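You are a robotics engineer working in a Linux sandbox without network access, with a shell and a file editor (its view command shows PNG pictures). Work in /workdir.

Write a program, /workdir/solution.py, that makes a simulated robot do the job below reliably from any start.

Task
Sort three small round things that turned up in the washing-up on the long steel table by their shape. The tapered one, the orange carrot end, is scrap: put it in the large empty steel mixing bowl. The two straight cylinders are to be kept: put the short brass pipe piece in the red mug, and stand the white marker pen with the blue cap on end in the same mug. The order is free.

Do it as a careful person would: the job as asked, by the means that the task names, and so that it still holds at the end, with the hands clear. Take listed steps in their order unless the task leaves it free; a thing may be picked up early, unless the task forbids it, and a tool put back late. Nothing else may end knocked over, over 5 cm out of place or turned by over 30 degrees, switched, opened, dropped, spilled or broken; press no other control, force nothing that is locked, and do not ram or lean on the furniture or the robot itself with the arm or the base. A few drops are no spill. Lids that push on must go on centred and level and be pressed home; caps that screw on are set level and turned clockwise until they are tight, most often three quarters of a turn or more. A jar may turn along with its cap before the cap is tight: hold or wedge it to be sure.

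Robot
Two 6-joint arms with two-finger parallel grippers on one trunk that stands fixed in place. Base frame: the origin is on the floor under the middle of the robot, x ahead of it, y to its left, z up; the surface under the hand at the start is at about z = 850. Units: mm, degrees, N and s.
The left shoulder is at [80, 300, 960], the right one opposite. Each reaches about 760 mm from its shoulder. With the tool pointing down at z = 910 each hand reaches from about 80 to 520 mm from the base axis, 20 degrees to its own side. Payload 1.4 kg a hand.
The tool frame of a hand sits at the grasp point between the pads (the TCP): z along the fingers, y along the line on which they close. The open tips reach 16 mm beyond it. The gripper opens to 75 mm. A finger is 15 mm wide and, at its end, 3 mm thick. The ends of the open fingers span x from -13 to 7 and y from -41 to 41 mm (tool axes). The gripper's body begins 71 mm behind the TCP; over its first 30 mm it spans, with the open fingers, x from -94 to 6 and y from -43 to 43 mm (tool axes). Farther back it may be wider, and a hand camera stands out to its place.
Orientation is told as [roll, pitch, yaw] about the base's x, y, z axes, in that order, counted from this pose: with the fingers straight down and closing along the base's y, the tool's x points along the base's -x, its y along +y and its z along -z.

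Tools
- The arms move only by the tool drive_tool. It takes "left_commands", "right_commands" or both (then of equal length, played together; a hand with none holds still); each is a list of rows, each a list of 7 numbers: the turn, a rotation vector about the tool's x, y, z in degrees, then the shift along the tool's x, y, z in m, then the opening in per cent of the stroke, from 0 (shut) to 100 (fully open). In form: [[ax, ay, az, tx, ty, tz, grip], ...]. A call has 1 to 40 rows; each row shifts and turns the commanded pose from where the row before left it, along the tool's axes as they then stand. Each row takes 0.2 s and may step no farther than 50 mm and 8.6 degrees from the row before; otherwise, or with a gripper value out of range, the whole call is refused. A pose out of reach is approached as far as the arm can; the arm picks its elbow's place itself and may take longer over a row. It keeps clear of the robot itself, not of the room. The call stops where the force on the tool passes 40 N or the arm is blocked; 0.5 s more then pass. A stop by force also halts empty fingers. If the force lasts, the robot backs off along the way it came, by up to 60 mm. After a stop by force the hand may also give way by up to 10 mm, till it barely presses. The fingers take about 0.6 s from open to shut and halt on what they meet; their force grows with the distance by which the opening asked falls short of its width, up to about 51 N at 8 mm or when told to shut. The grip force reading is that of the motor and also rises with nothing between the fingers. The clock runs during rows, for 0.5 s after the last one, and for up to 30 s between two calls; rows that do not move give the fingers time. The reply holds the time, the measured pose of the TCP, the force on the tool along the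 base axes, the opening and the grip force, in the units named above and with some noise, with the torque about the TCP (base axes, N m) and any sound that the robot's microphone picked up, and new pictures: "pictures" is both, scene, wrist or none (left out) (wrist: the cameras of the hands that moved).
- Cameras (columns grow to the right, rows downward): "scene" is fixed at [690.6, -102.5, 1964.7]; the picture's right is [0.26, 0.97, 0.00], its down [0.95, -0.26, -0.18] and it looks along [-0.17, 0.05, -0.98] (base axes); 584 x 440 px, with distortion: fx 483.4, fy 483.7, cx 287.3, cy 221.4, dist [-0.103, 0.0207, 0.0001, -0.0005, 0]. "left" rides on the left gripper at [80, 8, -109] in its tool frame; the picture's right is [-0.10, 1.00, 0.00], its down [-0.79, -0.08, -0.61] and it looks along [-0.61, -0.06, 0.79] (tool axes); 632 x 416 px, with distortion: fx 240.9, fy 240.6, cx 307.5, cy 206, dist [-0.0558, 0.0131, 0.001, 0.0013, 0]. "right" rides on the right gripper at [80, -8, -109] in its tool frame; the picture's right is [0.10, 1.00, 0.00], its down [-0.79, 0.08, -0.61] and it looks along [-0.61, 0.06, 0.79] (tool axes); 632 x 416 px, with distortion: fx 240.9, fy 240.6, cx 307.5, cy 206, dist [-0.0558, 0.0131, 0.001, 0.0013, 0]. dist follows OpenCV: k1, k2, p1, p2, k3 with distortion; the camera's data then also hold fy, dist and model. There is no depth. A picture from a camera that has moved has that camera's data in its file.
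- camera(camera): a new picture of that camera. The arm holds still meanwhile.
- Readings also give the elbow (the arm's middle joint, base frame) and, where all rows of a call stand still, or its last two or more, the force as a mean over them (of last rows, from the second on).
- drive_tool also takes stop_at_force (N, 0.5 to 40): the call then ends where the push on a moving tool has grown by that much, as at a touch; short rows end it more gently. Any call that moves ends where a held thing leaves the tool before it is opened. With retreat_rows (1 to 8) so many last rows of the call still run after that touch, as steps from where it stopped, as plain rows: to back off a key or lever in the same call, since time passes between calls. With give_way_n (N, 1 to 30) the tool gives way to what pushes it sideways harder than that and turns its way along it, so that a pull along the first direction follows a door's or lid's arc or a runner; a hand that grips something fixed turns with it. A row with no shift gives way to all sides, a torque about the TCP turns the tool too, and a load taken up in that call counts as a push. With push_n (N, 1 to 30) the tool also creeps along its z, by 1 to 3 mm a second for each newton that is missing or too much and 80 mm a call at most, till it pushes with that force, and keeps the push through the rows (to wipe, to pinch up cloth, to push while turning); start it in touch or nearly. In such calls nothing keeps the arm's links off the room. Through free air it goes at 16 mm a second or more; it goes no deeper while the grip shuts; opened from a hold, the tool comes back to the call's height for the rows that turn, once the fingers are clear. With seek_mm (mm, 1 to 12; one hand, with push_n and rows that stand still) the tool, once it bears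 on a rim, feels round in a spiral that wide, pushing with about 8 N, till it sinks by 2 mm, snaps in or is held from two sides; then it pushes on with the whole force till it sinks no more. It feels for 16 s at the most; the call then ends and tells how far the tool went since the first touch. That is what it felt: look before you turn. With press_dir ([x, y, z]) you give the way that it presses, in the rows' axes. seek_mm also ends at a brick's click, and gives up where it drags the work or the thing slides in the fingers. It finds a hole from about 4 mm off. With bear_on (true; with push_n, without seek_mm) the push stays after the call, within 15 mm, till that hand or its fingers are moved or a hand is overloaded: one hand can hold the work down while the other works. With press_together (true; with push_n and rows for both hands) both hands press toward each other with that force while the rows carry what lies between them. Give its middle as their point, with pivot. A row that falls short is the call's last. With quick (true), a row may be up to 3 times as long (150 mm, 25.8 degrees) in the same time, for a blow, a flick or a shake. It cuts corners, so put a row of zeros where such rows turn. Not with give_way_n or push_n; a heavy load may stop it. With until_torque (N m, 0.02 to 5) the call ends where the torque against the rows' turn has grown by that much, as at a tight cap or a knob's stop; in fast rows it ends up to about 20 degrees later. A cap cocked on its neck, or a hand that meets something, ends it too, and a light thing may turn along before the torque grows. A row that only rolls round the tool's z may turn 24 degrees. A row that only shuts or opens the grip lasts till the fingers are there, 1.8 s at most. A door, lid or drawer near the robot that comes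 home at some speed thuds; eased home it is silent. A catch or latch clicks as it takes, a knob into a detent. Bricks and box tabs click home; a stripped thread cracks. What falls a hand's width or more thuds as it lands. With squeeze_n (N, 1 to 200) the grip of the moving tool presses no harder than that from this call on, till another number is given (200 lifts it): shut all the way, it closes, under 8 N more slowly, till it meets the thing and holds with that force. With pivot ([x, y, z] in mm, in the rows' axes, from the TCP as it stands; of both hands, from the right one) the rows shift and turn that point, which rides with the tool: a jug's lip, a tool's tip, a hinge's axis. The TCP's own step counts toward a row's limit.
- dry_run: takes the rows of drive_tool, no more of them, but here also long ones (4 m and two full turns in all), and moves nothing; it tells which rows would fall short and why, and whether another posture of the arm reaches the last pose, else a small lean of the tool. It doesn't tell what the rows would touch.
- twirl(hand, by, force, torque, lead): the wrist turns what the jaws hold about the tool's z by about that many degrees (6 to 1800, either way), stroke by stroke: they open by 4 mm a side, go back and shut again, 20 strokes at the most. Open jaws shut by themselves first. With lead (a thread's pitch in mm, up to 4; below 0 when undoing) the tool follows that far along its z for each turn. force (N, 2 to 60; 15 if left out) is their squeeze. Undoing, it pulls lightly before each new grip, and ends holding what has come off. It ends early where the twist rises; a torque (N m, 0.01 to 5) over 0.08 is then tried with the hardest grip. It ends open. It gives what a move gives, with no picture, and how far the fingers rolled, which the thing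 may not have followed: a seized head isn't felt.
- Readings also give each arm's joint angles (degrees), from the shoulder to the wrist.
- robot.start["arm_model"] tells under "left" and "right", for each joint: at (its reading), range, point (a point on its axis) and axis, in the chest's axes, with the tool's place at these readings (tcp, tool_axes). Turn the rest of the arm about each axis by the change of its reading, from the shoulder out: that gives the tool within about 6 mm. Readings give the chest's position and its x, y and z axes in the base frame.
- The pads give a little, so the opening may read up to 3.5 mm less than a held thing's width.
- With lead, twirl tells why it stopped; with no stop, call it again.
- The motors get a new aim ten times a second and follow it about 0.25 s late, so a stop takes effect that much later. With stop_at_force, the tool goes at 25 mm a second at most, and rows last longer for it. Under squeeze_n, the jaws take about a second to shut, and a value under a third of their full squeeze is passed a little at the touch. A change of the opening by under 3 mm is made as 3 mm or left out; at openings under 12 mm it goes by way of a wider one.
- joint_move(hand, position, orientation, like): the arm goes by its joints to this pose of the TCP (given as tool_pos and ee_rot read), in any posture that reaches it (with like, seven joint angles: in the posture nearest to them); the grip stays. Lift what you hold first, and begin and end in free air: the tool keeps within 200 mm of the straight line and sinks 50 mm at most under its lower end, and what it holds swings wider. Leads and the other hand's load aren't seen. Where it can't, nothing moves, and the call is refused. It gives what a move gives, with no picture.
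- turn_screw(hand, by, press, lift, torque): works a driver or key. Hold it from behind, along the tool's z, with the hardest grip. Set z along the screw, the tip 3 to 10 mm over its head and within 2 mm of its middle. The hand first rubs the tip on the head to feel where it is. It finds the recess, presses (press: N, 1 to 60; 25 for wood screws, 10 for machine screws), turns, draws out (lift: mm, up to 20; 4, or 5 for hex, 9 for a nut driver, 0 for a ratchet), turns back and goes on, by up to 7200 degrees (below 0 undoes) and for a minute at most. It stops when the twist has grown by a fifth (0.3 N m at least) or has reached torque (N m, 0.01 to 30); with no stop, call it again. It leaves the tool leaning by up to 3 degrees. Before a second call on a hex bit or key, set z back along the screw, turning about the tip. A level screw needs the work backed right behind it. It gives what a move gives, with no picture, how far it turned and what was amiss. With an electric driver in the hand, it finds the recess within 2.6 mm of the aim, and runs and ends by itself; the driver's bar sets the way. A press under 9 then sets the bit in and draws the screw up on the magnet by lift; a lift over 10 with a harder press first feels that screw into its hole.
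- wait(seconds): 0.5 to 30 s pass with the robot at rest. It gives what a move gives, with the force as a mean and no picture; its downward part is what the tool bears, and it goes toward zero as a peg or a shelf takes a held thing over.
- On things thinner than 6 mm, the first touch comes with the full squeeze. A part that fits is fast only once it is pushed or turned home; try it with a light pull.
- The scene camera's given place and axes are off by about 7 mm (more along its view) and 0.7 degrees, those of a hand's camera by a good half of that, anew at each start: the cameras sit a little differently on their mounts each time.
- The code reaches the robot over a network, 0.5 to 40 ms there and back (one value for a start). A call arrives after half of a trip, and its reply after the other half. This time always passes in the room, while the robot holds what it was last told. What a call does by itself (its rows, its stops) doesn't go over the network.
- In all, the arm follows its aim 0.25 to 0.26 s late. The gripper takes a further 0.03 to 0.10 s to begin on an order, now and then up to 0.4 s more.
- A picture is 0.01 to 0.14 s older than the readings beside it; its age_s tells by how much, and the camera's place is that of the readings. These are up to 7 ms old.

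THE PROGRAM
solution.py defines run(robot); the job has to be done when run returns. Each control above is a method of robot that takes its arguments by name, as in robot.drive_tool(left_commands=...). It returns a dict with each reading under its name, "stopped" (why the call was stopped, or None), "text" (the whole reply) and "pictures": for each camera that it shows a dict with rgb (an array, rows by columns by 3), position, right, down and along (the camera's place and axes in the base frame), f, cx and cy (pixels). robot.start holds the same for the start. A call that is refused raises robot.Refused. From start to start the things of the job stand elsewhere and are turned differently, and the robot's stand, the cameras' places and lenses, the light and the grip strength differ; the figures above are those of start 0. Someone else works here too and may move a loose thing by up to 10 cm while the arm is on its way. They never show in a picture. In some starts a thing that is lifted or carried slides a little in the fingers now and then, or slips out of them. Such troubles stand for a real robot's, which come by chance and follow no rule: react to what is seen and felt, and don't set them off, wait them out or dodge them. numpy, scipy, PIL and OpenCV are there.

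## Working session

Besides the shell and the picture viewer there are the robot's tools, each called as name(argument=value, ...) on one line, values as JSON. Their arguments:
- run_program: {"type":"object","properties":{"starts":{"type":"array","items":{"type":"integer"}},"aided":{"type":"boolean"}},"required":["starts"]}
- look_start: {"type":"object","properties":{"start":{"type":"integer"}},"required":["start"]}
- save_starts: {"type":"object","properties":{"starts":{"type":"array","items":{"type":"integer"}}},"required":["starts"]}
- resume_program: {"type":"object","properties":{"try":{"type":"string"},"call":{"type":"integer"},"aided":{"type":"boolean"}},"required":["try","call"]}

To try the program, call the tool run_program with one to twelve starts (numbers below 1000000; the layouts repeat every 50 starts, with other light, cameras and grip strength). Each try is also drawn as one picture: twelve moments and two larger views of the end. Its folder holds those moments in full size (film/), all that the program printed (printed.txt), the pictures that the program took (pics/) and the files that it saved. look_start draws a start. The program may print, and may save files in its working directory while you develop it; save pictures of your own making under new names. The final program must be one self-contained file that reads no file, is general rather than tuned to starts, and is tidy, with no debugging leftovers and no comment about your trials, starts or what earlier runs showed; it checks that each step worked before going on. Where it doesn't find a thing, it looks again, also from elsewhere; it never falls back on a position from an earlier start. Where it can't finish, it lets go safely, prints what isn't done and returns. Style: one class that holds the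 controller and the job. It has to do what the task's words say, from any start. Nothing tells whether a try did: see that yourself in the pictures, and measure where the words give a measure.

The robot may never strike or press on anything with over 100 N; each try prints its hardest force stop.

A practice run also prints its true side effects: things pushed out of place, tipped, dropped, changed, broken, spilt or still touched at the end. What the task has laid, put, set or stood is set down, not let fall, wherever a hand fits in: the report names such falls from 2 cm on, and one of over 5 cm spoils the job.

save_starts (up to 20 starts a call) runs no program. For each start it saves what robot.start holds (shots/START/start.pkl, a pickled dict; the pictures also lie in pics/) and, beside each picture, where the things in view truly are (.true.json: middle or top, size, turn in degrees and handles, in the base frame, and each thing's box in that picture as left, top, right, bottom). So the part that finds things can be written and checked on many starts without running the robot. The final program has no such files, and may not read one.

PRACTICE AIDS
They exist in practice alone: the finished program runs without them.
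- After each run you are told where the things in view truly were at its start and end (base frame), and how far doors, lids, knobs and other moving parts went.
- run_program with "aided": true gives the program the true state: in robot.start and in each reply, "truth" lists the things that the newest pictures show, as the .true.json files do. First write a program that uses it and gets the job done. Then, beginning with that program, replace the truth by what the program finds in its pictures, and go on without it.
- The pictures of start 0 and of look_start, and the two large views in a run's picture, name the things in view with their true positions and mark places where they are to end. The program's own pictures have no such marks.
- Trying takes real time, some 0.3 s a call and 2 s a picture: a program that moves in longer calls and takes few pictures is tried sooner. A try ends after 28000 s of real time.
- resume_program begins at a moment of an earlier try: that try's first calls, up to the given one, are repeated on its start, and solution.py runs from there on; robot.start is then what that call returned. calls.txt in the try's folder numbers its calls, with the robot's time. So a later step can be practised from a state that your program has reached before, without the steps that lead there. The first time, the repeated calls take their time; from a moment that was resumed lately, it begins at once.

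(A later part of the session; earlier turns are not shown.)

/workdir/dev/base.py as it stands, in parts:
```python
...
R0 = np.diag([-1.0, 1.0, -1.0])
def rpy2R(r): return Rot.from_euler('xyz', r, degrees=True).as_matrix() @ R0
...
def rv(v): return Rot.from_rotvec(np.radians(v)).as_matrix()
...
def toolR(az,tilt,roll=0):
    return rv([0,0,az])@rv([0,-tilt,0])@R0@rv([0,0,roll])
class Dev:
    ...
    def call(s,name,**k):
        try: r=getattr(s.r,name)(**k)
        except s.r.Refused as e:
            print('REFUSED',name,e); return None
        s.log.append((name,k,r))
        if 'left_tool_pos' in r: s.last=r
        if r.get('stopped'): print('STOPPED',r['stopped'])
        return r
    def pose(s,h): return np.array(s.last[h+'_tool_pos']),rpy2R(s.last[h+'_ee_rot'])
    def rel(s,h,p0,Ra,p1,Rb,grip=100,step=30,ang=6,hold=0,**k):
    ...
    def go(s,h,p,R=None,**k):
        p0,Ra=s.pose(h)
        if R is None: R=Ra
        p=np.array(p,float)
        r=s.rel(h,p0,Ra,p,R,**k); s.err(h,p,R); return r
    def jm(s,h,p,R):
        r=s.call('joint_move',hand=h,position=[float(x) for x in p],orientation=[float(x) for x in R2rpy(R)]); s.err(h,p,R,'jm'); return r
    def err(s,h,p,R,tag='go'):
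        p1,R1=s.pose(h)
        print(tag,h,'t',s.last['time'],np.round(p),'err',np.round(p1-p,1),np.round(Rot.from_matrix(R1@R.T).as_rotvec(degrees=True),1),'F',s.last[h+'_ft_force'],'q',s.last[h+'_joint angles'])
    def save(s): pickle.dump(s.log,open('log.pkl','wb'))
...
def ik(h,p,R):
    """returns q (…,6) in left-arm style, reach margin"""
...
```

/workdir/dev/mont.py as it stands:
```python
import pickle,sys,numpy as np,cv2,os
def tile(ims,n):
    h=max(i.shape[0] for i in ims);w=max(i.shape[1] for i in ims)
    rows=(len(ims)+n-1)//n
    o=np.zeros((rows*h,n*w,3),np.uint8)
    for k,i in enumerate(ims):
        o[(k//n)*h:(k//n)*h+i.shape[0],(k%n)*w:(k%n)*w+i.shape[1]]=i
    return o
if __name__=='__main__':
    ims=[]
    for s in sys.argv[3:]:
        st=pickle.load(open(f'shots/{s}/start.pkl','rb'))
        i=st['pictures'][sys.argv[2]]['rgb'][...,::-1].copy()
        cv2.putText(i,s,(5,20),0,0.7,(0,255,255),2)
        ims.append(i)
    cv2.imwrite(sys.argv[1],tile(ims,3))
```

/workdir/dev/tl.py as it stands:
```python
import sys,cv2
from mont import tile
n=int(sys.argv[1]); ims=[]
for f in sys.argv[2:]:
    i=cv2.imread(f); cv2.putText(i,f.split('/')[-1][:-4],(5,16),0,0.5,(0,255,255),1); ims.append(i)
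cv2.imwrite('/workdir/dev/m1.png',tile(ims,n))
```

run_program(starts=[1], aided=true)

```text
start 1: the program ran to its end; ended at 26 s after 36 calls; force stops 0; side effects: none; picture: runs/005_start1/film.png
truly, at the start (base frame, mm): carrot end middle [598.0, 11.0, 867.0], turned 7.0 degrees; large mixing bowl middle [558.0, -225.0, 908.0], turned -90.0 degrees; brass nipple middle [489.0, 77.0, 870.0], turned 77.0 degrees; mug middle [575.0, 132.0, 896.0], turned -104.0 degrees; marker pen middle [582.0, 255.0, 859.0], turned 150.0 degrees; long tongs middle [494.0, -577.0, 863.0], turned -77.0 degrees; tongs arm middle [543.0, -590.0, 860.0], turned to -0.0 degrees (shut 0.0, open 14.0); griddle turner middle [573.0, -595.0, 996.0], turned -75.0 degrees; sanitiser spray middle [550.0, 670.0, 985.0], turned 0.0 degrees; serving spoon middle [650.0, -522.0, 993.0], turned 136.0 degrees; serving spoon middle [634.0, -557.0, 1000.0], turned 119.0 degrees; stemmed glass middle [715.0, -405.0, 918.0], turned -90.0 degrees; sanitiser spray trigger middle [513.0, 670.0, 1075.0], turned to -0.0 degrees (shut 0.0, open 20.0); serving spoon middle [687.0, -499.0, 1004.0], turned 99.0 degrees; tall steel pot middle [691.0, -549.0, 950.0], turned -90.0 degrees; serving spoon middle [658.0, -584.0, 997.0], turned 92.0 degrees
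truly, at the end (base frame, mm): carrot end middle [598.0, 11.0, 867.0], turned 7.0 degrees; large mixing bowl middle [558.0, -225.0, 908.0], turned -90.0 degrees; brass nipple middle [489.0, 77.0, 870.0], turned 77.0 degrees; mug middle [575.0, 132.0, 896.0], turned -104.0 degrees; marker pen middle [582.0, 255.0, 859.0], turned 150.0 degrees; sanitiser spray trigger middle [513.0, 670.0, 1075.0], turned to -0.0 degrees (shut 0.0, open 20.0); sanitiser spray middle [550.0, 670.0, 985.0], turned 0.0 degrees; griddle turner middle [573.0, -595.0, 996.0], turned -75.0 degrees; serving spoon middle [650.0, -522.0, 993.0], turned 136.0 degrees; long tongs middle [494.0, -577.0, 863.0], turned -77.0 degrees; serving spoon middle [634.0, -557.0, 1000.0], turned 119.0 degrees; serving spoon middle [687.0, -499.0, 1004.0], turned 99.0 degrees; tongs arm middle [543.0, -590.0, 860.0], turned to -0.0 degrees (shut 0.0, open 14.0)
truly, parts that move: tongs arm turns from 0 (shut) to 14 (open) degrees: -0 at the start, -0 to -0 on the way, -0 at the end; sanitiser spray trigger turns from 0 (shut) to 20 (open) degrees: -0 at the start, -0 to -0 on the way, -0 at the end
go left t 1.4 [399. 303. 986.] err [-2.6  0.7 -5.4] [-0.   0.8 -0. ] F [-0.6, 1.5, -2.8] q [-0.5, 24.7, 0.0, 74.4, 81.2, 90.4, -0.3]
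go right t 2.9 [ 263. -378. 1025.] err [-0.8  1.4 -4. ] [ 0.2  0.6 -0.2] F [-0.3, 0.3, -2.8] q [-17.2, -2.2, 0.0, 97.6, 85.0, 90.3, -16.8]
jm right t 4.2 [ 330  -90 1085] err [1.8 0.  0.9] [-0.2 -0.3 -0.3] F [4.1, -0.1, 2.5] q [28.1, -35.0, 0.0, 139.7, -3.9, 68.7, -4.3]
REFUSED joint_move it found no way there; nothing moved
jm left t 4.2 [372.  -4. 985.] err [ 24.8 307.7  -4.7] [  0.2   0.5 -49.9] F [-3.3, 0.2, -3.5] q [-0.4, 24.7, 0.0, 74.4, 81.2, 90.4, -0.3]
REFUSED joint_move it found no way there; nothing moved
jm left t 6.8 [356.  26. 985.] err [ 41.3 277.8  -2.7] [ 0.4  0.  -4.8] F [-0.5, 1.3, -1.3] q [-0.4, 24.7, 0.0, 73.9, 81.5, 90.4, -0.3]
REFUSED joint_move it found no way there; nothing moved
jm left t 9.9 [366.  58. 985.] err [ 31.5 245.8  -2.6] [ 0.3 -0.2 40.3] F [1.6, 0.6, 0.7] q [-0.5, 24.7, 0.0, 73.8, 81.4, 90.3, -0.2]
REFUSED joint_move it found no way there; nothing moved
jm left t 13.0 [396.  74. 985.] err [  1.5 229.9  -2.5] [ 0.3 -0.4 85.2] F [-0.2, 0.8, -0.2] q [-0.4, 24.7, 0.0, 73.8, 81.4, 90.4, -0.2]
REFUSED joint_move it found no way there; nothing moved
jm left t 15.7 [428.  64. 985.] err [-30.6 239.9  -2.4] [ 1.000e-01 -5.000e-01  1.302e+02] F [1.3, 0.3, -1.0] q [-0.4, 24.7, 0.0, 73.8, 81.4, 90.4, -0.2]
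jm right t 19.8 [ 300 -300 1090] err [-0.3  0.5 -1.7] [ 0.  -0.1  0.3] F [-2.9, 0.0, -5.8] q [0.1, -19.9, 0.0, 97.8, 72.0, 89.9, -0.2]
jm left t 21.1 [ 400  400 1150] err [ 0.3  0.  -0.2] [-0.1  0.6 -0.1] F [1.0, 0.9, 3.5] q [0.0, -26.7, 0.0, 120.2, 10.1, 129.1, 8.4]
```

```bash
cd /workdir; cat > dev/e1.py <<'E'
def run(robot):
    d=Dev(robot)
    p,R=d.pose('left'); d.go('left',p+[0,0,100])
    p,R=d.pose('right'); d.go('right',p+[-30,0,140])
    d.jm('right',np.array([330,-110,1085]),toolR(50,80))
    for yaw in (50,5,-40,-85,-130):
        R=rv([0,0,-35])@rv([0,-8,0])@rv([0,0,yaw+35])@R0; c=np.array([410,40,985])
        print(ik('left',c+R[:,0]*44,R))
        p0,Ra=d.pose('left')
        d.go('left',c+R[:,0]*44,R)
        for g in (100,35):
            d.call('drive_tool',left_commands=[[0,0,0,0,0,0,g]]*3)
            d.call('camera',camera='right')
    d.save()
E
cat dev/base.py dev/e1.py > solution.py; cd dev; python3 tl.py 3 $(ls ../runs/005_start1/pics/*left.png | tail -3)
```

```text
(no output)
```

run_program(starts=[1])

```text
start 1: the program ran to its end; ended at 29 s after 28 calls; force stops 0; side effects: none; picture: runs/006_start1/film.png
truly, at the start (base frame, mm): carrot end middle [598.0, 11.0, 867.0], turned 7.0 degrees; large mixing bowl middle [558.0, -225.0, 908.0], turned -90.0 degrees; brass nipple middle [489.0, 77.0, 870.0], turned 77.0 degrees; mug middle [575.0, 132.0, 896.0], turned -104.0 degrees; marker pen middle [582.0, 255.0, 859.0], turned 150.0 degrees; long tongs middle [494.0, -577.0, 863.0], turned -77.0 degrees; tongs arm middle [543.0, -590.0, 860.0], turned to -0.0 degrees (shut 0.0, open 14.0); griddle turner middle [573.0, -595.0, 996.0], turned -75.0 degrees; sanitiser spray middle [550.0, 670.0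, 985.0], turned 0.0 degrees; serving spoon middle [650.0, -522.0, 993.0], turned 136.0 degrees; serving spoon middle [634.0, -557.0, 1000.0], turned 119.0 degrees; stemmed glass middle [715.0, -405.0, 918.0], turned -90.0 degrees; sanitiser spray trigger middle [513.0, 670.0, 1075.0], turned to -0.0 degrees (shut 0.0, open 20.0); serving spoon middle [687.0, -499.0, 1004.0], turned 99.0 degrees; tall steel pot middle [691.0, -549.0, 950.0], turned -90.0 degrees; serving spoon middle [658.0, -584.0, 997.0], turned 92.0 degrees
truly, at the end (base frame, mm): carrot end middle [598.0, 11.0, 867.0], turned 7.0 degrees; large mixing bowl middle [558.0, -225.0, 908.0], turned -90.0 degrees; brass nipple middle [489.0, 77.0, 870.0], turned 77.0 degrees; mug middle [575.0, 132.0, 896.0], turned -104.0 degrees; marker pen middle [582.0, 255.0, 859.0], turned 150.0 degrees; brass stand middle [762.0, -145.0, 970.0], turned -82.0 degrees; shallow crate middle [860.0, 198.0, 977.0], turned 91.0 degrees; shallow crate middle [860.0, 201.0, 1062.0], turned -90.0 degrees; shallow crate middle [860.0, 195.0, 892.0], turned -90.0 degrees
truly, parts that move: tongs arm turns from 0 (shut) to 14 (open) degrees: -0 at the start, -0 to -0 on the way, -0 at the end; sanitiser spray trigger turns from 0 (shut) to 20 (open) degrees: -0 at the start, -0 to -0 on the way, -0 at the end
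go left t 1.4 [399. 303. 986.] err [-2.4  1.2 -5.6] [-0.   0.8  0.1] F [-1.2, 1.3, -3.7] q [-0.5, 24.8, 0.0, 74.4, 81.2, 90.4, -0.3]
go right t 2.9 [ 263. -378. 1025.] err [-1.4  1.5 -3.8] [ 0.2  0.7 -0.2] F [-1.1, 1.1, -3.0] q [-17.2, -2.2, 0.0, 97.6, 85.1, 90.3, -16.8]
jm right t 4.2 [ 330 -110 1085] err [ 1.9 -0.6  1.3] [-0.3 -0.2 -0.3] F [2.2, -0.6, 2.3] q [22.4, -37.3, 0.0, 140.3, -1.7, 63.2, -5.5]
(array([-36.6971518 ,  30.18614809,  65.65345021,  76.16386563,
         0.23616401, -86.68064475]), np.float64(52.00627262240738))
go left t 6.7 [382.   6. 984.] err [-1.   0.4  8.7] [-0.4 -0.8 -0.3] F [-7.5, 5.1, -4.1] q [36.7, 29.3, 0.0, 65.1, 76.8, 90.3, 86.4]
(array([-36.6971518 ,  30.18614809,  65.65345021,  76.16386563,
         0.23616401, -41.68064475]), np.float64(52.00627262240738))
go left t 11.5 [366.  36. 980.] err [ 2.8 -1.4 -0.4] [ 0.4 -0.3  0.5] F [-0.3, 1.3, -1.0] q [36.8, 30.8, 0.0, 64.8, 76.4, 90.8, 42.1]
(array([-36.6971518 ,  30.18614809,  65.65345021,  76.16386563,
         0.23616401,   3.31935525]), np.float64(52.006272622407266))
go left t 16.3 [377.  68. 979.] err [ 2.  -1.2 -2.8] [0.2 0.2 0.3] F [1.5, -1.1, -1.0] q [36.7, 31.0, 0.0, 65.0, 76.2, 90.3, -3.0]
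(array([-36.6971518 ,  30.18614809,  65.65345021,  76.16386563,
         0.23616401,  48.31935525]), np.float64(52.006272622407266))
go left t 21.1 [406.  84. 981.] err [-0.2  0.4 -2.3] [ 0.1  0.5 -0.2] F [4.9, -4.5, 2.5] q [36.6, 30.4, 0.0, 65.8, 76.3, 90.0, -48.6]
(array([-36.6971518 ,  30.18614809,  65.65345021,  76.16386563,
         0.23616401,  93.31935525]), np.float64(52.006272622407266))
go left t 25.9 [438.  74. 986.] err [-1.  -0.4  0.9] [-0.4 -0.1  0. ] F [7.2, -6.5, 3.2] q [36.7, 29.8, 0.0, 66.1, 75.8, 90.0, -93.2]
```

View /workdir/dev/m1.png

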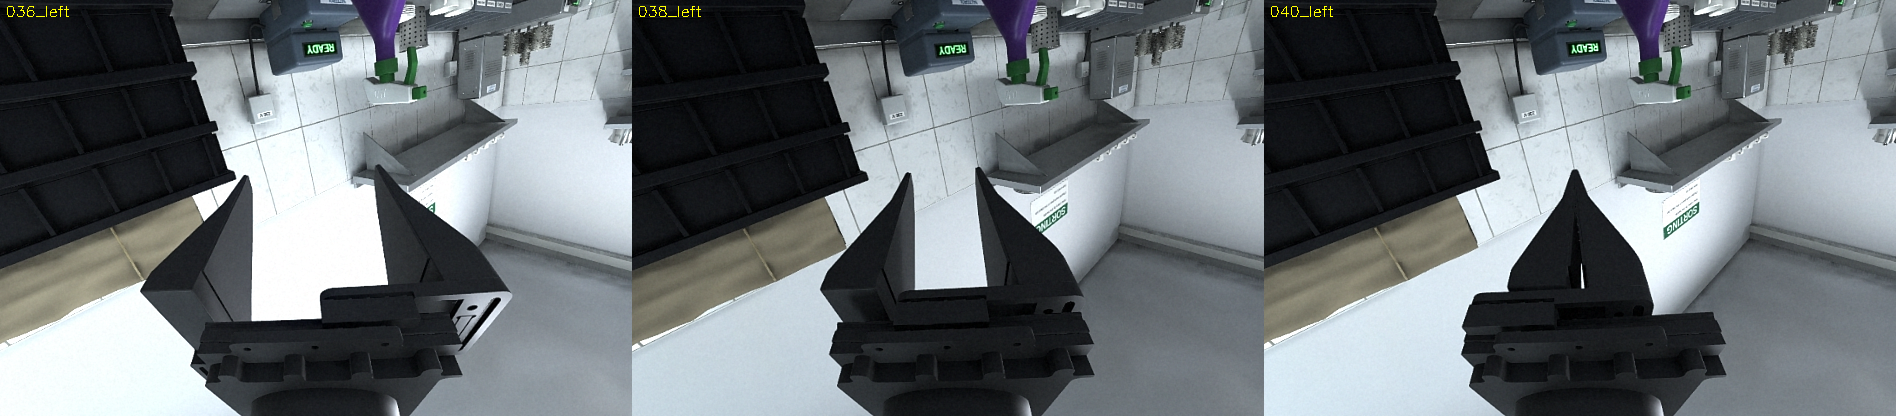

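```bash
cd /workdir/dev; python3 - <<'E'
import cv2,glob,numpy as np
from mont import tile
fs=sorted(glob.glob('../runs/006_start1/pics/*right.png'))[1:]
ims=[]
for f in [fs[k] for k in (1,2,3,5,7,9)]:
    i=cv2.imread(f)[20:330,190:440]; i=(255*(i/255.)**0.55).astype(np.uint8)
    i=cv2.resize(i[::-1,::-1],None,fx=2.3,fy=2.3,interpolation=cv2.INTER_CUBIC); cv2.putText(i,f[-13:],(5,16),0,0.5,(0,255,255),1); ims.append(i)
cv2.imwrite('m1.png',tile(ims,3))
E
```

```text
(no output)
```

View /workdir/dev/m1.png

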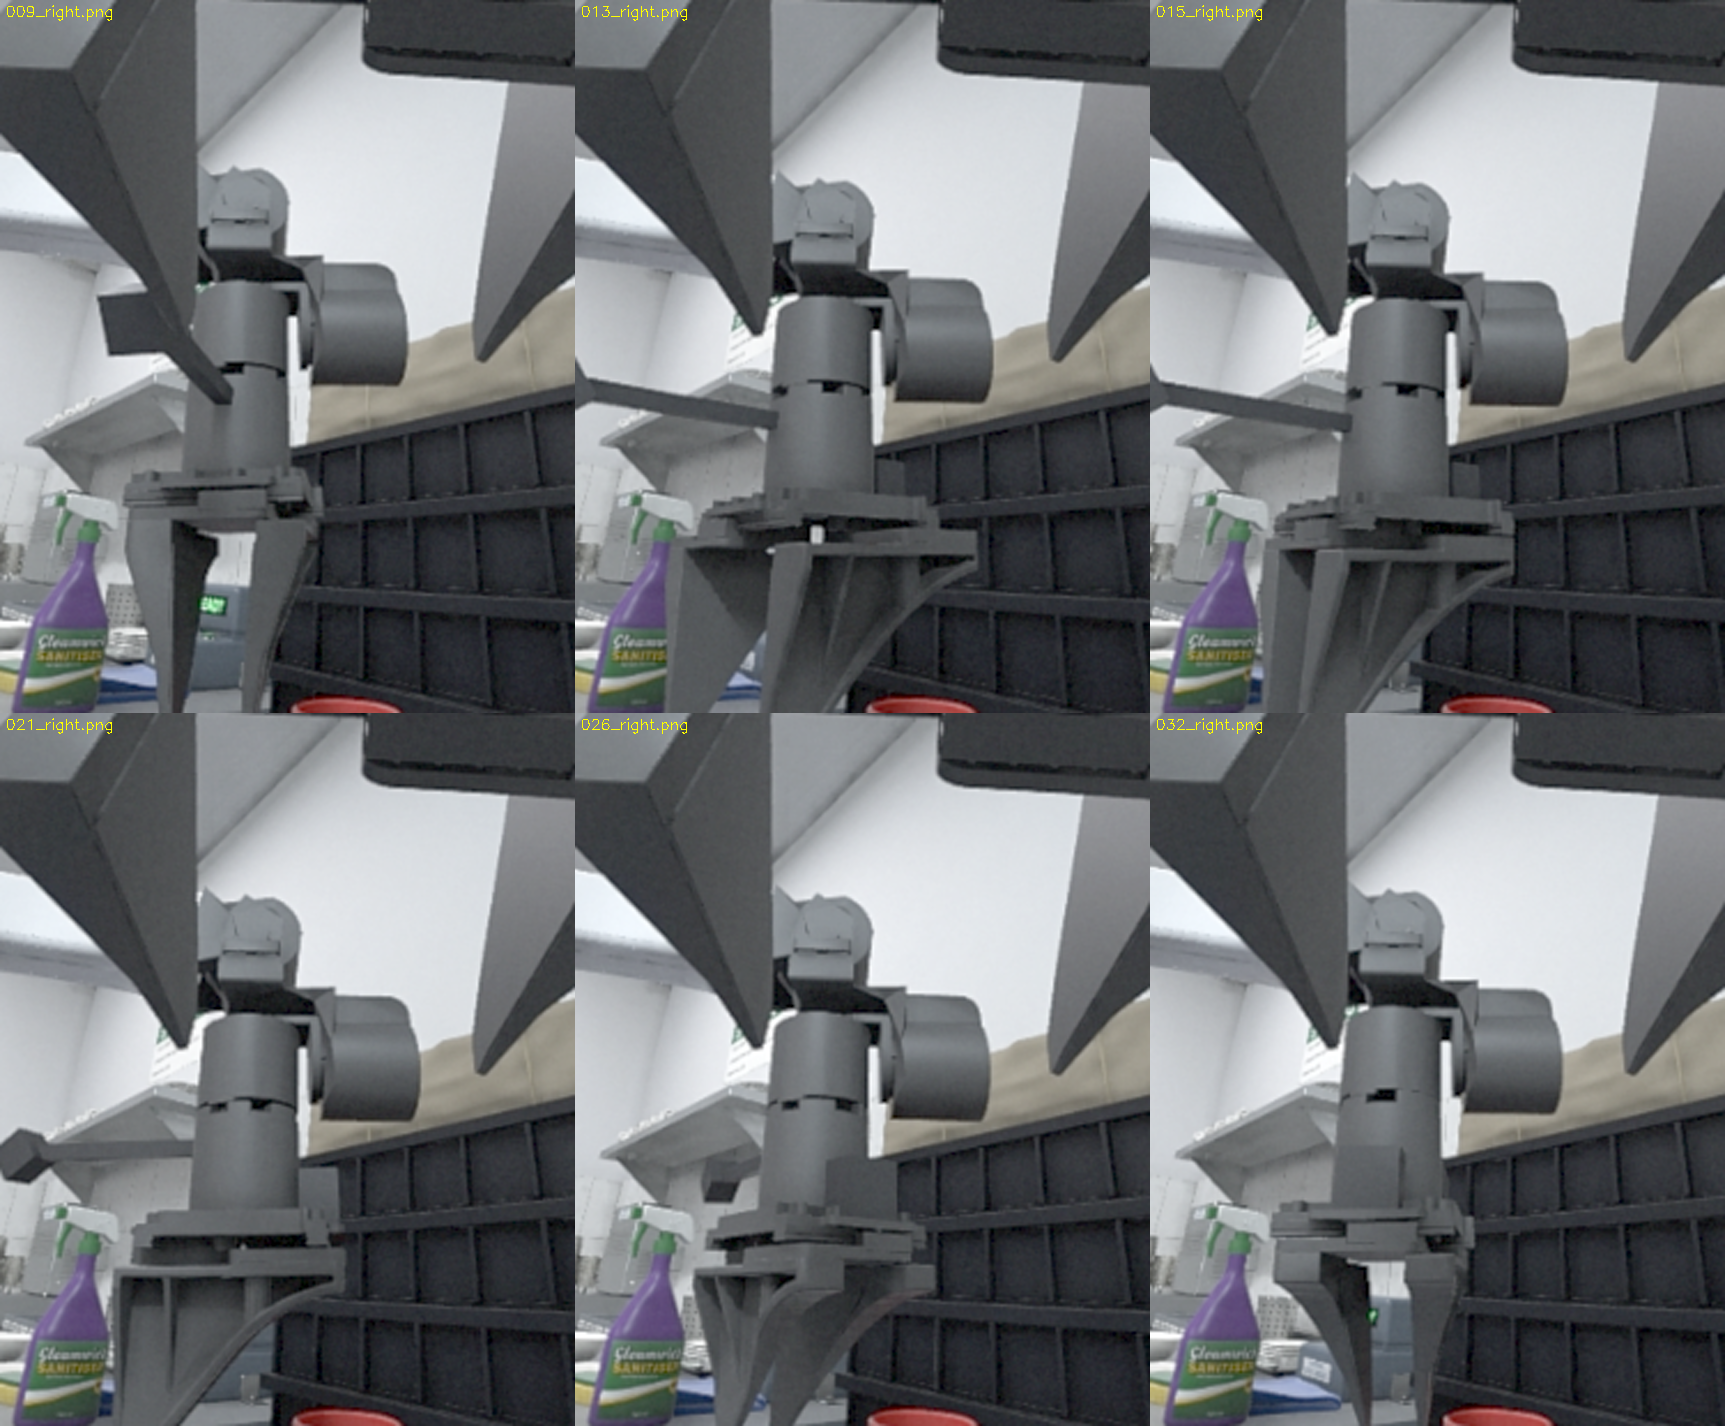

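```bash
cd /workdir/dev; cat >> base.py <<'E'
def proj(c,P):
    P=np.asarray(P,float)-c['position']; z=P@c['along']; x=P@c['right']/z; y=P@c['down']/z
    k1,k2,p1,p2,k3=c['dist']; r2=x*x+y*y; k=1+r2*(k1+r2*(k2+r2*k3))
    return np.stack([c['f']*(x*k+2*p1*x*y+p2*(r2+2*x*x))+c['cx'],c['fy']*(y*k+p1*(r2+2*y*y)+2*p2*x*y)+c['cy']],-1)
def rays(c,uv):
    uv=np.asarray(uv,float)
    K=np.array([[c['f'],0,c['cx']],[0,c['fy'],c['cy']],[0,0,1]])
    n=cv2.undistortPoints(uv.reshape(-1,1,2),K,np.array(c['dist'],float)).reshape(uv.shape)
    d=n[...,:1]*c['right']+n[...,1:]*c['down']+c['along']
    return d/np.linalg.norm(d,axis=-1,keepdims=True)
E
python3 - <<'E'
from base import *
from mont import tile
L=pickle.load(open('../runs/006_start1/log.pkl','rb'))
V=[]
for n,k,r in L:
    if 'left_tool_pos' in r: last=r
    if n=='camera': V.append((np.array(last['left_tool_pos']),rpy2R(last['left_ee_rot']),r['pictures']['right'],last['left_opening']))
ims=[]
for idx,kind,off in ((5,'xz',-20),(1,'yz',8),(0,'yz',8)):
    p,R,c,o=V[idx]; print(R.T@(c['position']-p),o)
    a,b=np.meshgrid(np.arange(-130,110,.4) if kind=='xz' else np.arange(-90,90,.4),np.arange(-190,40,.4))
    P=np.stack([a,0*a+off,b] if kind=='xz' else [0*a+off,a,b],-1)
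    uv=proj(c,P@R.T+p).astype(np.float32)
    i=cv2.remap(c['rgb'][...,::-1],uv[...,0],uv[...,1],cv2.INTER_CUBIC); i=(255*(i/255.)**0.55).astype(np.uint8)
    for v in range(-180,120,20):
        x=int((v-a[0,0])/.4); y=int((v+190)/.4)
        cv2.line(i,(x,0),(x,2000),(0,200,255) if v else (0,0,255),1); cv2.putText(i,str(v),(x+2,12),0,.4,(255,0,0))
        cv2.line(i,(0,y),(2000,y),(0,200,255) if v else (0,0,255),1); cv2.putText(i,str(v),(2,y-2),0,.4,(255,0,0))
    ims.append(i)
cv2.imwrite('m1.png',np.hstack(ims))
E
```

```text
[ -92.12546151 -288.74436402  -42.99327371] 25.9
[243.63605599 -51.1031531  -30.34452118] 26.3
[243.14698277 -52.81743241 -30.21628042] 75.1
```

View /workdir/dev/m1.png

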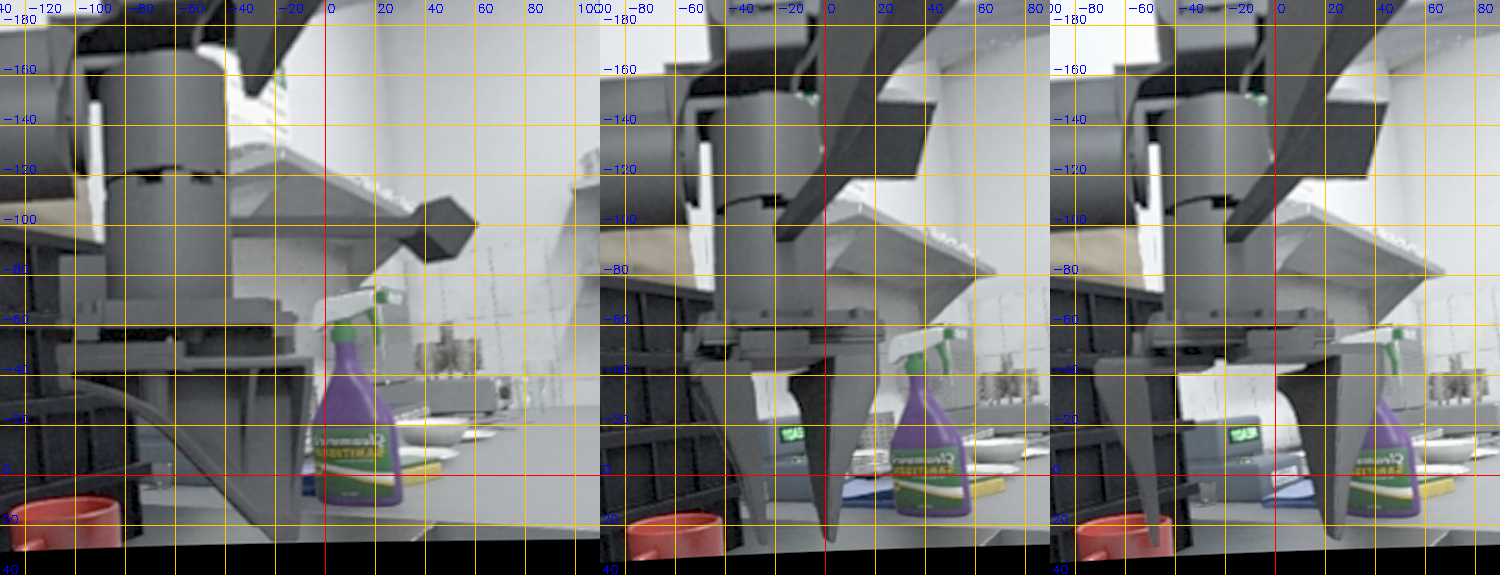

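```bash
cd /workdir; cat > dev/e1.py <<'E'
def run(robot):
    d=Dev(robot)
    T={t['name']:t for t in robot.start['truth']}
    p,R=d.pose('left'); d.go('left',p+[-20,0,100])
    p,R=d.pose('right'); d.go('right',p+[0,0,125])
    d.jm('right',np.array([300,-380,1100]),toolR(-15,35))
    d.jm('left',np.array([300,380,1100]),toolR(15,35))
    d.call('camera',camera='scene')
    m=T['mug']; a=np.radians(m['yaw']); mug=np.array(m['centre'])-17*np.array([np.cos(a),np.sin(a),0])
    cmd=[np.array([300,380,1100.]),toolR(15,35)]
    def go(p,R,hold=2):
        q,mg=ik('left',p,R)
        if mg<3 or abs(q[3])>85: print('skip',p,q,mg); return
        d.rel('left',cmd[0],cmd[1],p,R,hold=hold,pictures='wrist'); d.err('left',p,R); cmd[:]=p,R
    def az(p): return np.degrees(np.arctan2(p[1]-300,p[0]-60))
    nip=np.array(T['brass nipple']['centre']); pen=np.array(T['marker pen']['centre'])
    def at(c,back,z,tilt,daz=0):
        a=az(c); p=c-back*np.array([np.cos(np.radians(a)),np.sin(np.radians(a)),0]); p[2]=z
        go(p,toolR(a+daz,tilt))
    at(mug,200,1020,20); at(mug,150,1000,25); at(mug,150,1000,40); at(mug,100,1000,35,25); at(mug,100,1000,35,-25)
    at(mug,40,1010,50); at(mug,20,990,55); at(mug,5,975,62);at(mug,100,1000,35)
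    at(nip,60,990,25); at(nip,60,975,45); at(pen,100,1000,20); at(pen,60,980,25);at(pen,60,980,20,-60);at(pen,60,980,20,60)
    at(mug,150,1000,25)
    for k in range(4): go(cmd[0]+[0,0,1.5],cmd[1])
    d.jm('left',np.array([300,380,1100]),toolR(15,35))
    for g in (60,30,0): d.call('drive_tool',left_commands=[[0,0,0,0,0,0,g]]*3,pictures='wrist')
    for p,a,t in (([380,-200,1040],20,25),([450,-150,1040],30,30),([450,-80,1040],40,30),([520,-250,1040],10,30)):
        d.jm('right',np.array(p),toolR(a,t)); d.call('camera',camera='right')
    d.save()
import builtins
_p=print
def print(*a): builtins.print(*a,file=open('out.txt','a'))
E
cat dev/base.py dev/e1.py > solution.py
```

```text
(no output)
```

run_program(starts=[0,2,5,18], aided=true)

```text
start 0: the program ran to its end; ended at 37 s after 30 calls; force stops 0; side effects: none; picture: runs/007_start0/film.png
truly, at the start (base frame, mm): carrot end middle [496.0, -54.0, 867.0], turned 44.0 degrees; large mixing bowl middle [558.0, -275.0, 908.0], turned -90.0 degrees; brass nipple middle [524.0, 16.0, 870.0], turned -145.0 degrees; mug middle [628.0, -21.0, 896.0], turned -164.0 degrees; marker pen middle [593.0, 231.0, 859.0], turned -76.0 degrees; stemmed glass middle [715.0, -455.0, 918.0], turned -90.0 degrees; brass stand middle [762.0, -195.0, 970.0], turned -82.0 degrees; long tongs middle [494.0, -627.0, 863.0], turned -77.0 degrees; teaspoon middle [815.0, -341.0, 971.0], turned -86.0 degrees; serving spoon middle [687.0, -549.0, 1004.0], turned 99.0 degrees; table spoon middle [820.0, -305.0, 1000.0], turned -110.0 degrees; table fork middle [820.0, -316.0, 986.0], turned -96.0 degrees; serving spoon middle [650.0, -572.0, 993.0], turned 136.0 degrees; table fork middle [811.0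, -352.0, 1004.0], turned -68.0 degrees; griddle turner middle [573.0, -645.0, 996.0], turned -75.0 degrees; table spoon middle [827.0, -348.0, 959.0], turned -65.0 degrees
truly, at the end (base frame, mm): carrot end middle [496.0, -54.0, 867.0], turned 44.0 degrees; large mixing bowl middle [558.0, -275.0, 908.0], turned -90.0 degrees; brass nipple middle [524.0, 16.0, 870.0], turned -145.0 degrees; mug middle [648.0, 65.0, 896.0], turned -165.0 degrees; marker pen middle [593.0, 231.0, 859.0], turned -76.0 degrees; brass stand middle [762.0, -195.0, 970.0], turned -82.0 degrees; stemmed glass middle [715.0, -455.0, 918.0], turned -90.0 degrees; table spoon middle [820.0, -305.0, 1000.0], turned -110.0 degrees; table fork middle [820.0, -316.0, 986.0], turned -96.0 degrees; serving spoon middle [687.0, -549.0, 1004.0], turned 99.0 degrees; sanitiser spray trigger middle [513.0, 620.0, 1075.0], turned to -0.0 degrees (shut 0.0, open 20.0); table fork middle [811.0, -352.0, 1004.0], turned -68.0 degrees; teaspoon middle [815.0, -341.0, 971.0], turned -86.0 degrees; serving spoon middle [650.0, -572.0, 993.0], turned 136.0 degrees; teaspoon middle [847.0, -328.0, 1005.0], turned 86.0 degrees; table spoon middle [868.0, -328.0, 995.0], turned 122.0 degrees
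truly, parts that move: sanitiser spray trigger turns from 0 (shut) to 20 (open) degrees: -0 at the start, -0 to -0 on the way, -0 at the end

start 2: the program ran to its end; ended at 44 s after 35 calls; force stops 0; side effects: none; picture: runs/007_start2/film.png
truly, at the start (base frame, mm): carrot end middle [623.0, -43.0, 867.0], turned 113.0 degrees; large mixing bowl middle [608.0, -275.0, 908.0], turned -90.0 degrees; brass nipple middle [510.0, 107.0, 870.0], turned -148.0 degrees; mug middle [633.0, 57.0, 896.0], turned -17.0 degrees; marker pen middle [586.0, 196.0, 859.0], turned 154.0 degrees; sanitiser spray middle [600.0, 620.0, 985.0], turned 0.0 degrees; sanitiser spray trigger middle [563.0, 620.0, 1075.0], turned to -0.0 degrees (shut 0.0, open 20.0); long tongs middle [544.0, -627.0, 863.0], turned -77.0 degrees; tongs arm middle [593.0, -640.0, 860.0], turned to -0.0 degrees (shut 0.0, open 14.0)
truly, at the end (base frame, mm): carrot end middle [623.0, -43.0, 867.0], turned 113.0 degrees; large mixing bowl middle [608.0, -275.0, 908.0], turned -90.0 degrees; brass nipple middle [510.0, 107.0, 870.0], turned -148.0 degrees; mug middle [633.0, 57.0, 896.0], turned -17.0 degrees; marker pen middle [586.0, 196.0, 859.0], turned 154.0 degrees; brass stand middle [812.0, -195.0, 970.0], turned -82.0 degrees; stemmed glass middle [765.0, -455.0, 918.0], turned -90.0 degrees; serving spoon middle [737.0, -549.0, 1004.0], turned 99.0 degrees; table spoon middle [870.0, -305.0, 1000.0], turned -110.0 degrees; sanitiser spray trigger middle [563.0, 620.0, 1075.0], turned to -0.0 degrees (shut 0.0, open 20.0); serving spoon middle [700.0, -572.0, 993.0], turned 136.0 degrees; table fork middle [870.0, -316.0, 986.0], turned -96.0 degrees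; table fork middle [861.0, -352.0, 1004.0], turned -68.0 degrees; teaspoon middle [865.0, -341.0, 971.0], turned -86.0 degrees; serving spoon middle [684.0, -607.0, 1000.0], turned 119.0 degrees; serving spoon middle [749.0, -575.0, 983.0], turned 75.0 degrees
truly, parts that move: sanitiser spray trigger turns from 0 (shut) to 20 (open) degrees: -0 at the start, -0 to -0 on the way, -0 at the end; tongs arm turns from 0 (shut) to 14 (open) degrees: -0 at the start, -0 to -0 on the way, -0 at the end

start 5: the program ran to its end; ended at 55 s after 37 calls; force stops 0; side effects: none; picture: runs/007_start5/film.png
truly, at the start (base frame, mm): carrot end middle [515.0, 35.0, 867.0], turned 120.0 degrees; large mixing bowl middle [608.0, -225.0, 908.0], turned -90.0 degrees; brass nipple middle [617.0, 143.0, 870.0], turned 171.0 degrees; mug middle [669.0, 47.0, 896.0], turned 8.0 degrees; marker pen middle [557.0, 257.0, 859.0], turned 171.0 degrees; long tongs middle [544.0, -577.0, 863.0], turned -77.0 degrees; tongs arm middle [593.0, -590.0, 860.0], turned to -0.0 degrees (shut 0.0, open 14.0); sanitiser spray middle [600.0, 670.0, 985.0], turned 0.0 degrees; griddle turner middle [623.0, -595.0, 996.0], turned -75.0 degrees; sanitiser spray trigger middle [563.0, 670.0, 1075.0], turned to -0.0 degrees (shut 0.0, open 20.0)
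truly, at the end (base frame, mm): carrot end middle [515.0, 35.0, 867.0], turned 120.0 degrees; large mixing bowl middle [608.0, -225.0, 908.0], turned -90.0 degrees; brass nipple middle [617.0, 143.0, 870.0], turned 171.0 degrees; mug middle [666.0, 43.0, 896.0], turned 2.0 degrees; marker pen middle [557.0, 257.0, 859.0], turned 171.0 degrees; stemmed glass middle [765.0, -405.0, 918.0], turned -90.0 degrees; serving spoon middle [737.0, -499.0, 1004.0], turned 99.0 degrees; serving spoon middle [700.0, -522.0, 993.0], turned 136.0 degrees; brass stand middle [812.0, -145.0, 970.0], turned -82.0 degrees; serving spoon middle [684.0, -557.0, 1000.0], turned 119.0 degrees; griddle turner middle [623.0, -595.0, 996.0], turned -75.0 degrees; table spoon middle [870.0, -255.0, 1000.0], turned -110.0 degrees; serving spoon middle [749.0, -525.0, 983.0], turned 75.0 degrees; table fork middle [870.0, -266.0, 986.0], turned -96.0 degrees; table fork middle [861.0, -302.0, 1004.0], turned -68.0 degrees; teaspoon middle [865.0, -291.0, 971.0], turned -86.0 degrees
truly, parts that move: tongs arm turns from 0 (shut) to 14 (open) degrees: -0 at the start, -0 to -0 on the way, -0 at the end; sanitiser spray trigger turns from 0 (shut) to 20 (open) degrees: -0 at the start, -0 to -0 on the way, -0 at the end

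start 18: the program ran to its end; ended at 55 s after 37 calls; force stops 0; side effects: none; picture: runs/007_start18/film.png
truly, at the start (base frame, mm): carrot end middle [503.0, 22.0, 867.0], turned 125.0 degrees; large mixing bowl middle [558.0, -275.0, 908.0], turned -90.0 degrees; brass nipple middle [537.0, 85.0, 870.0], turned -102.0 degrees; mug middle [636.0, 48.0, 896.0], turned -91.0 degrees; marker pen middle [549.0, 155.0, 859.0], turned 156.0 degrees; stemmed glass middle [715.0, -455.0, 918.0], turned -90.0 degrees; brass stand middle [762.0, -195.0, 970.0], turned -82.0 degrees; long tongs middle [494.0, -627.0, 863.0], turned -77.0 degrees; teaspoon middle [815.0, -341.0, 971.0], turned -86.0 degrees; table spoon middle [820.0, -305.0, 1000.0], turned -110.0 degrees; serving spoon middle [687.0, -549.0, 1004.0], turned 99.0 degrees; table fork middle [820.0, -316.0, 986.0], turned -96.0 degrees; tongs arm middle [543.0, -640.0, 860.0], turned to -0.0 degrees (shut 0.0, open 14.0); serving spoon middle [650.0, -572.0, 993.0], turned 136.0 degrees; table fork middle [811.0, -352.0, 1004.0], turned -68.0 degrees; griddle turner middle [573.0, -645.0, 996.0], turned -75.0 degrees
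truly, at the end (base frame, mm): carrot end middle [503.0, 22.0, 867.0], turned 125.0 degrees; large mixing bowl middle [558.0, -275.0, 908.0], turned -90.0 degrees; brass nipple middle [537.0, 85.0, 870.0], turned -102.0 degrees; mug middle [584.0, 25.0, 896.0], turned -91.0 degrees; marker pen middle [549.0, 155.0, 859.0], turned 156.0 degrees; brass stand middle [762.0, -195.0, 970.0], turned -82.0 degrees; stemmed glass middle [715.0, -455.0, 918.0], turned -90.0 degrees; table spoon middle [820.0, -305.0, 1000.0], turned -110.0 degrees; table fork middle [820.0, -316.0, 986.0], turned -96.0 degrees; serving spoon middle [687.0, -549.0, 1004.0], turned 99.0 degrees; sanitiser spray trigger middle [513.0, 620.0, 1075.0], turned to -0.0 degrees (shut 0.0, open 20.0); table fork middle [811.0, -352.0, 1004.0], turned -68.0 degrees; teaspoon middle [815.0, -341.0, 971.0], turned -86.0 degrees; serving spoon middle [650.0, -572.0, 993.0], turned 136.0 degrees; teaspoon middle [847.0, -328.0, 1005.0], turned 86.0 degrees; table spoon middle [868.0, -328.0, 995.0], turned 122.0 degrees
truly, parts that move: tongs arm turns from 0 (shut) to 14 (open) degrees: -0 at the start, -0 to -0 on the way, -0 at the end; sanitiser spray trigger turns from 0 (shut) to 20 (open) degrees: -0 at the start, -0 to -0 on the way, -0 at the end
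```

```bash
cd /workdir; cut -c1-150 runs/007_start5/out.txt; cd dev; python3 - <<'E'
from base import *
for s in (0,5,18):
    L=pickle.load(open(f'../runs/007_start{s}/log.pkl','rb')); prev=None
    for i,(n,k,r) in enumerate(L):
        for t in r.get('truth',[]):
            if t['name']=='mug' and t['centre']!=prev: prev=t['centre']; print(s,i,n,r.get('time'),prev,r.get('left_tool_pos'))
E
python3 tl.py 3 $(ls ../runs/007_start5/pics/*left.png | sed -n '2p;4p;5p;7p;8p;10p;11p;13p;15p')
```

```text
go left t 1.4 [378. 297. 986.] err [ 0.5 -0.2 -4.1] [ 0.   0.9 -0. ] F [-1.8, -0.1, -2.9] q [0.3, 20.7, 0.0, 79.8, 80.1, 89.6, -0.2]
go right t 2.9 [ 307. -300. 1010.] err [-2.9  0.3 -2.2] [-0.   1.   0.1] F [1.0, 0.4, -3.0] q [-0.1, 4.2, 0.0, 94.1, 82.3, 89.5, -0.4]
jm right t 4.0 [ 300 -380 1100] err [-0.7 -0.2  4.3] [-0.4 -0.3 -0.2] F [0.0, 1.0, 3.0] q [-19.3, -20.7, 0.0, 96.4, 69.0, 87.9, -3.5]
jm left t 5.2 [ 300  380 1100] err [-0.8 -0.2  1.9] [-0.1  0.2  0.1] F [2.1, -1.4, 3.6] q [-19.5, -20.4, 0.0, 96.5, 69.1, 87.4, -3.6]
go left t 8.3 [ 469.  124. 1020.] err [0.1 1.3 1.6] [ 0.1 -0.6  0.8] F [-5.8, 2.7, -4.1] q [23.3, 32.6, 0.0, 52.8, 74.2, 90.6, 0.6]
go left t 9.7 [ 514.  104. 1000.] err [-1.4  0.6  6.3] [ 0.  -0.4  0.3] F [-6.5, 3.4, -3.0] q [23.4, 40.5, 0.0, 44.4, 69.8, 90.4, 0.3]
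go left t 11.3 [ 514.  104. 1000.] err [ 1.4 -0.1 -4.3] [0.4 0.8 0.2] F [4.9, -2.1, 1.2] q [23.3, 23.8, 0.0, 78.0, 39.0, 90.2, 0.1]
go left t 13.2 [ 560.   84. 1000.] err [-1.9  1.3  0.7] [-0.2 -0.2 -0. ] F [-5.3, 2.8, -4.1] q [26.1, 46.3, 0.0, 38.3, 63.3, 105.3, 23.4]
go left t 16.0 [ 560.   84. 1000.] err [-0.8 -1.3  5.6] [-0.2 -0.7  0.2] F [-6.5, 2.7, -2.9] q [20.6, 47.2, 0.0, 35.8, 64.4, 74.7, -23.1]
go left t 17.9 [ 615.   60. 1010.] err [ 0.4  2.8 -7. ] [ 0.5  1.1 -0.2] F [2.1, -0.7, 0.0] q [23.0, 44.2, 0.0, 49.3, 37.7, 89.7, -0.4]
go left t 19.1 [634.  53. 990.] err [-0.2  3.2 -9.7] [ 0.6  1.4 -0.1] F [5.5, -1.9, 1.1] q [23.0, 44.3, 0.0, 57.3, 24.9, 89.6, -0.3]
go left t 20.5 [648.  47. 975.] err [ 1.7  2.8 -9.3] [0.7 0.8 0.3] F [3.8, -1.2, -0.3] q [23.1, 43.3, 0.0, 67.7, 8.0, 90.3, -0.2]
go left t 22.4 [ 560.   84. 1000.] err [-0.5  1.   4.4] [-0.  -0.4  0.1] F [2.6, -0.6, 1.4] q [23.3, 42.6, 0.0, 44.7, 57.3, 90.2, 0.0]
go left t 24.0 [559. 159. 990.] err [-1.4  0.8  4.1] [-0.1 -0.7 -0. ] F [-6.6, 1.2, -2.5] q [15.7, 49.2, 0.0, 31.9, 73.2, 90.0, -0.1]
go left t 25.7 [559. 159. 975.] err [-0.9  1.5 -8.3] [0.4 1.  0.1] F [5.9, -1.3, 1.4] q [15.6, 25.1, 0.0, 85.2, 25.8, 90.1, 0.0]
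go left t 27.7 [ 457.  266. 1000.] err [ 2.9 -4.9 -7.4] [ 0.1  0.6 -0.2] F [2.1, -1.1, -0.7] q [5.6, 20.7, 0.0, 76.9, 63.0, 90.1, 0.4]
go left t 29.1 [497. 262. 980.] err [-0.2 -3.3  3.4] [-0.  -0.1 -0.2] F [-1.9, -1.2, 0.3] q [5.4, 23.5, 0.0, 76.2, 55.2, 90.1, 0.2]
go left t 32.2 [497. 262. 980.] err [-0.3  0.2  2.2] [ 0.2 -0.3  0.1] F [-6.3, 0.5, -3.2] q [3.2, 34.5, 0.0, 58.1, 77.3, 72.7, -60.2]
go left t 37.2 [497. 262. 980.] err [-0.9  0.5  2.7] [-0.3 -0.3  0.1] F [-6.5, 1.3, -3.1] q [6.6, 34.3, 0.0, 58.2, 77.4, 107.2, 60.3]
go left t 40.9 [ 514.  104. 1000.] err [0.8 0.7 3.3] [-0.1 -0.5  0.7] F [-0.3, -0.1, 0.7] q [23.3, 40.6, 0.0, 44.9, 68.9, 90.4, 0.5]
go left t 42.1 [ 514.  104. 1002.] err [0.5 0.9 3.3] [-0.1 -0.5  0.7] F [-2.8, 1.0, -1.4] q [23.3, 40.7, 0.0, 44.5, 69.3, 90.4, 0.5]
go left t 43.3 [ 514.  104. 1003.] err [-0.3  0.9  2.7] [-0.1 -0.5  0.7] F [-7.1, 3.8, -3.9] q [23.3, 40.6, 0.0, 44.4, 69.5, 90.4, 0.5]
go left t 44.4 [ 514.  104. 1004.] err [-0.5  1.2  2.1] [-0.1 -0.5  0.7] F [-6.6, 3.6, -3.4] q [23.3, 40.6, 0.0, 44.2, 69.8, 90.4, 0.5]
go left t 45.6 [ 514.  104. 1006.] err [0.5 0.4 3.2] [-0.2 -0.6  0.7] F [-6.8, 2.6, -3.2] q [23.3, 41.1, 0.0, 42.7, 70.5, 90.4, 0.5]
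jm left t 47.0 [ 300  380 1100] err [1.2 0.5 4.3] [ 0.2 -0.4 -0.1] F [3.8, -0.6, 4.9] q [-19.5, -20.2, 0.0, 96.0, 68.9, 87.4, -3.8]
jm right t 52.3 [ 380 -200 1040] err [-1.8 -0.6  1. ] [ 0.4 -0.2 -0. ] F [-2.8, -0.7, -2.4] q [16.9, 0.9, 0.0, 90.7, 63.2, 88.4, -2.7]
jm right t 53.2 [ 450 -150 1040] err [-1.9 -2.2  1.9] [-0.2 -0.1 -0.4] F [-7.4, -2.5, -5.6] q [19.9, 15.0, 0.0, 75.7, 59.6, 85.3, -8.6]
jm right t 54.1 [ 450  -80 1040] err [ 0.5 -1.6  2.4] [ 0.2 -0.5 -0.9] F [-6.1, -3.1, -4.0] q [28.1, 22.7, 0.0, 65.4, 61.9, 84.6, -9.6]
jm right t 55.2 [ 520 -250 1040] err [-0.1 -1.5  2.7] [-0.  -0.4  0.3] F [-9.1, -1.1, -4.9] q [5.6, 26.8, 0.0, 59.3, 63.6, 87.6, -4.2]
0 0 start 0.0 [628.0, -21.0, 896.0] [397.1, 297.2, 884.2]
0 7 drive_tool 10.5 [642.0, 42.0, 896.0] [512.1, 54.0, 994.7]
0 8 drive_tool 12.2 [648.0, 65.0, 896.0] [608.5, 2.3, 1016.8]
5 0 start 0.0 [669.0, 47.0, 896.0] [398.3, 297.3, 885.7]
5 14 drive_tool 22.4 [666.0, 43.0, 896.0] [559.8, 85.2, 1004.4]
18 0 start 0.0 [636.0, 48.0, 896.0] [396.5, 301.9, 885.7]
18 11 drive_tool 17.9 [584.0, 25.0, 896.0] [599.2, 81.5, 1007.2]
```

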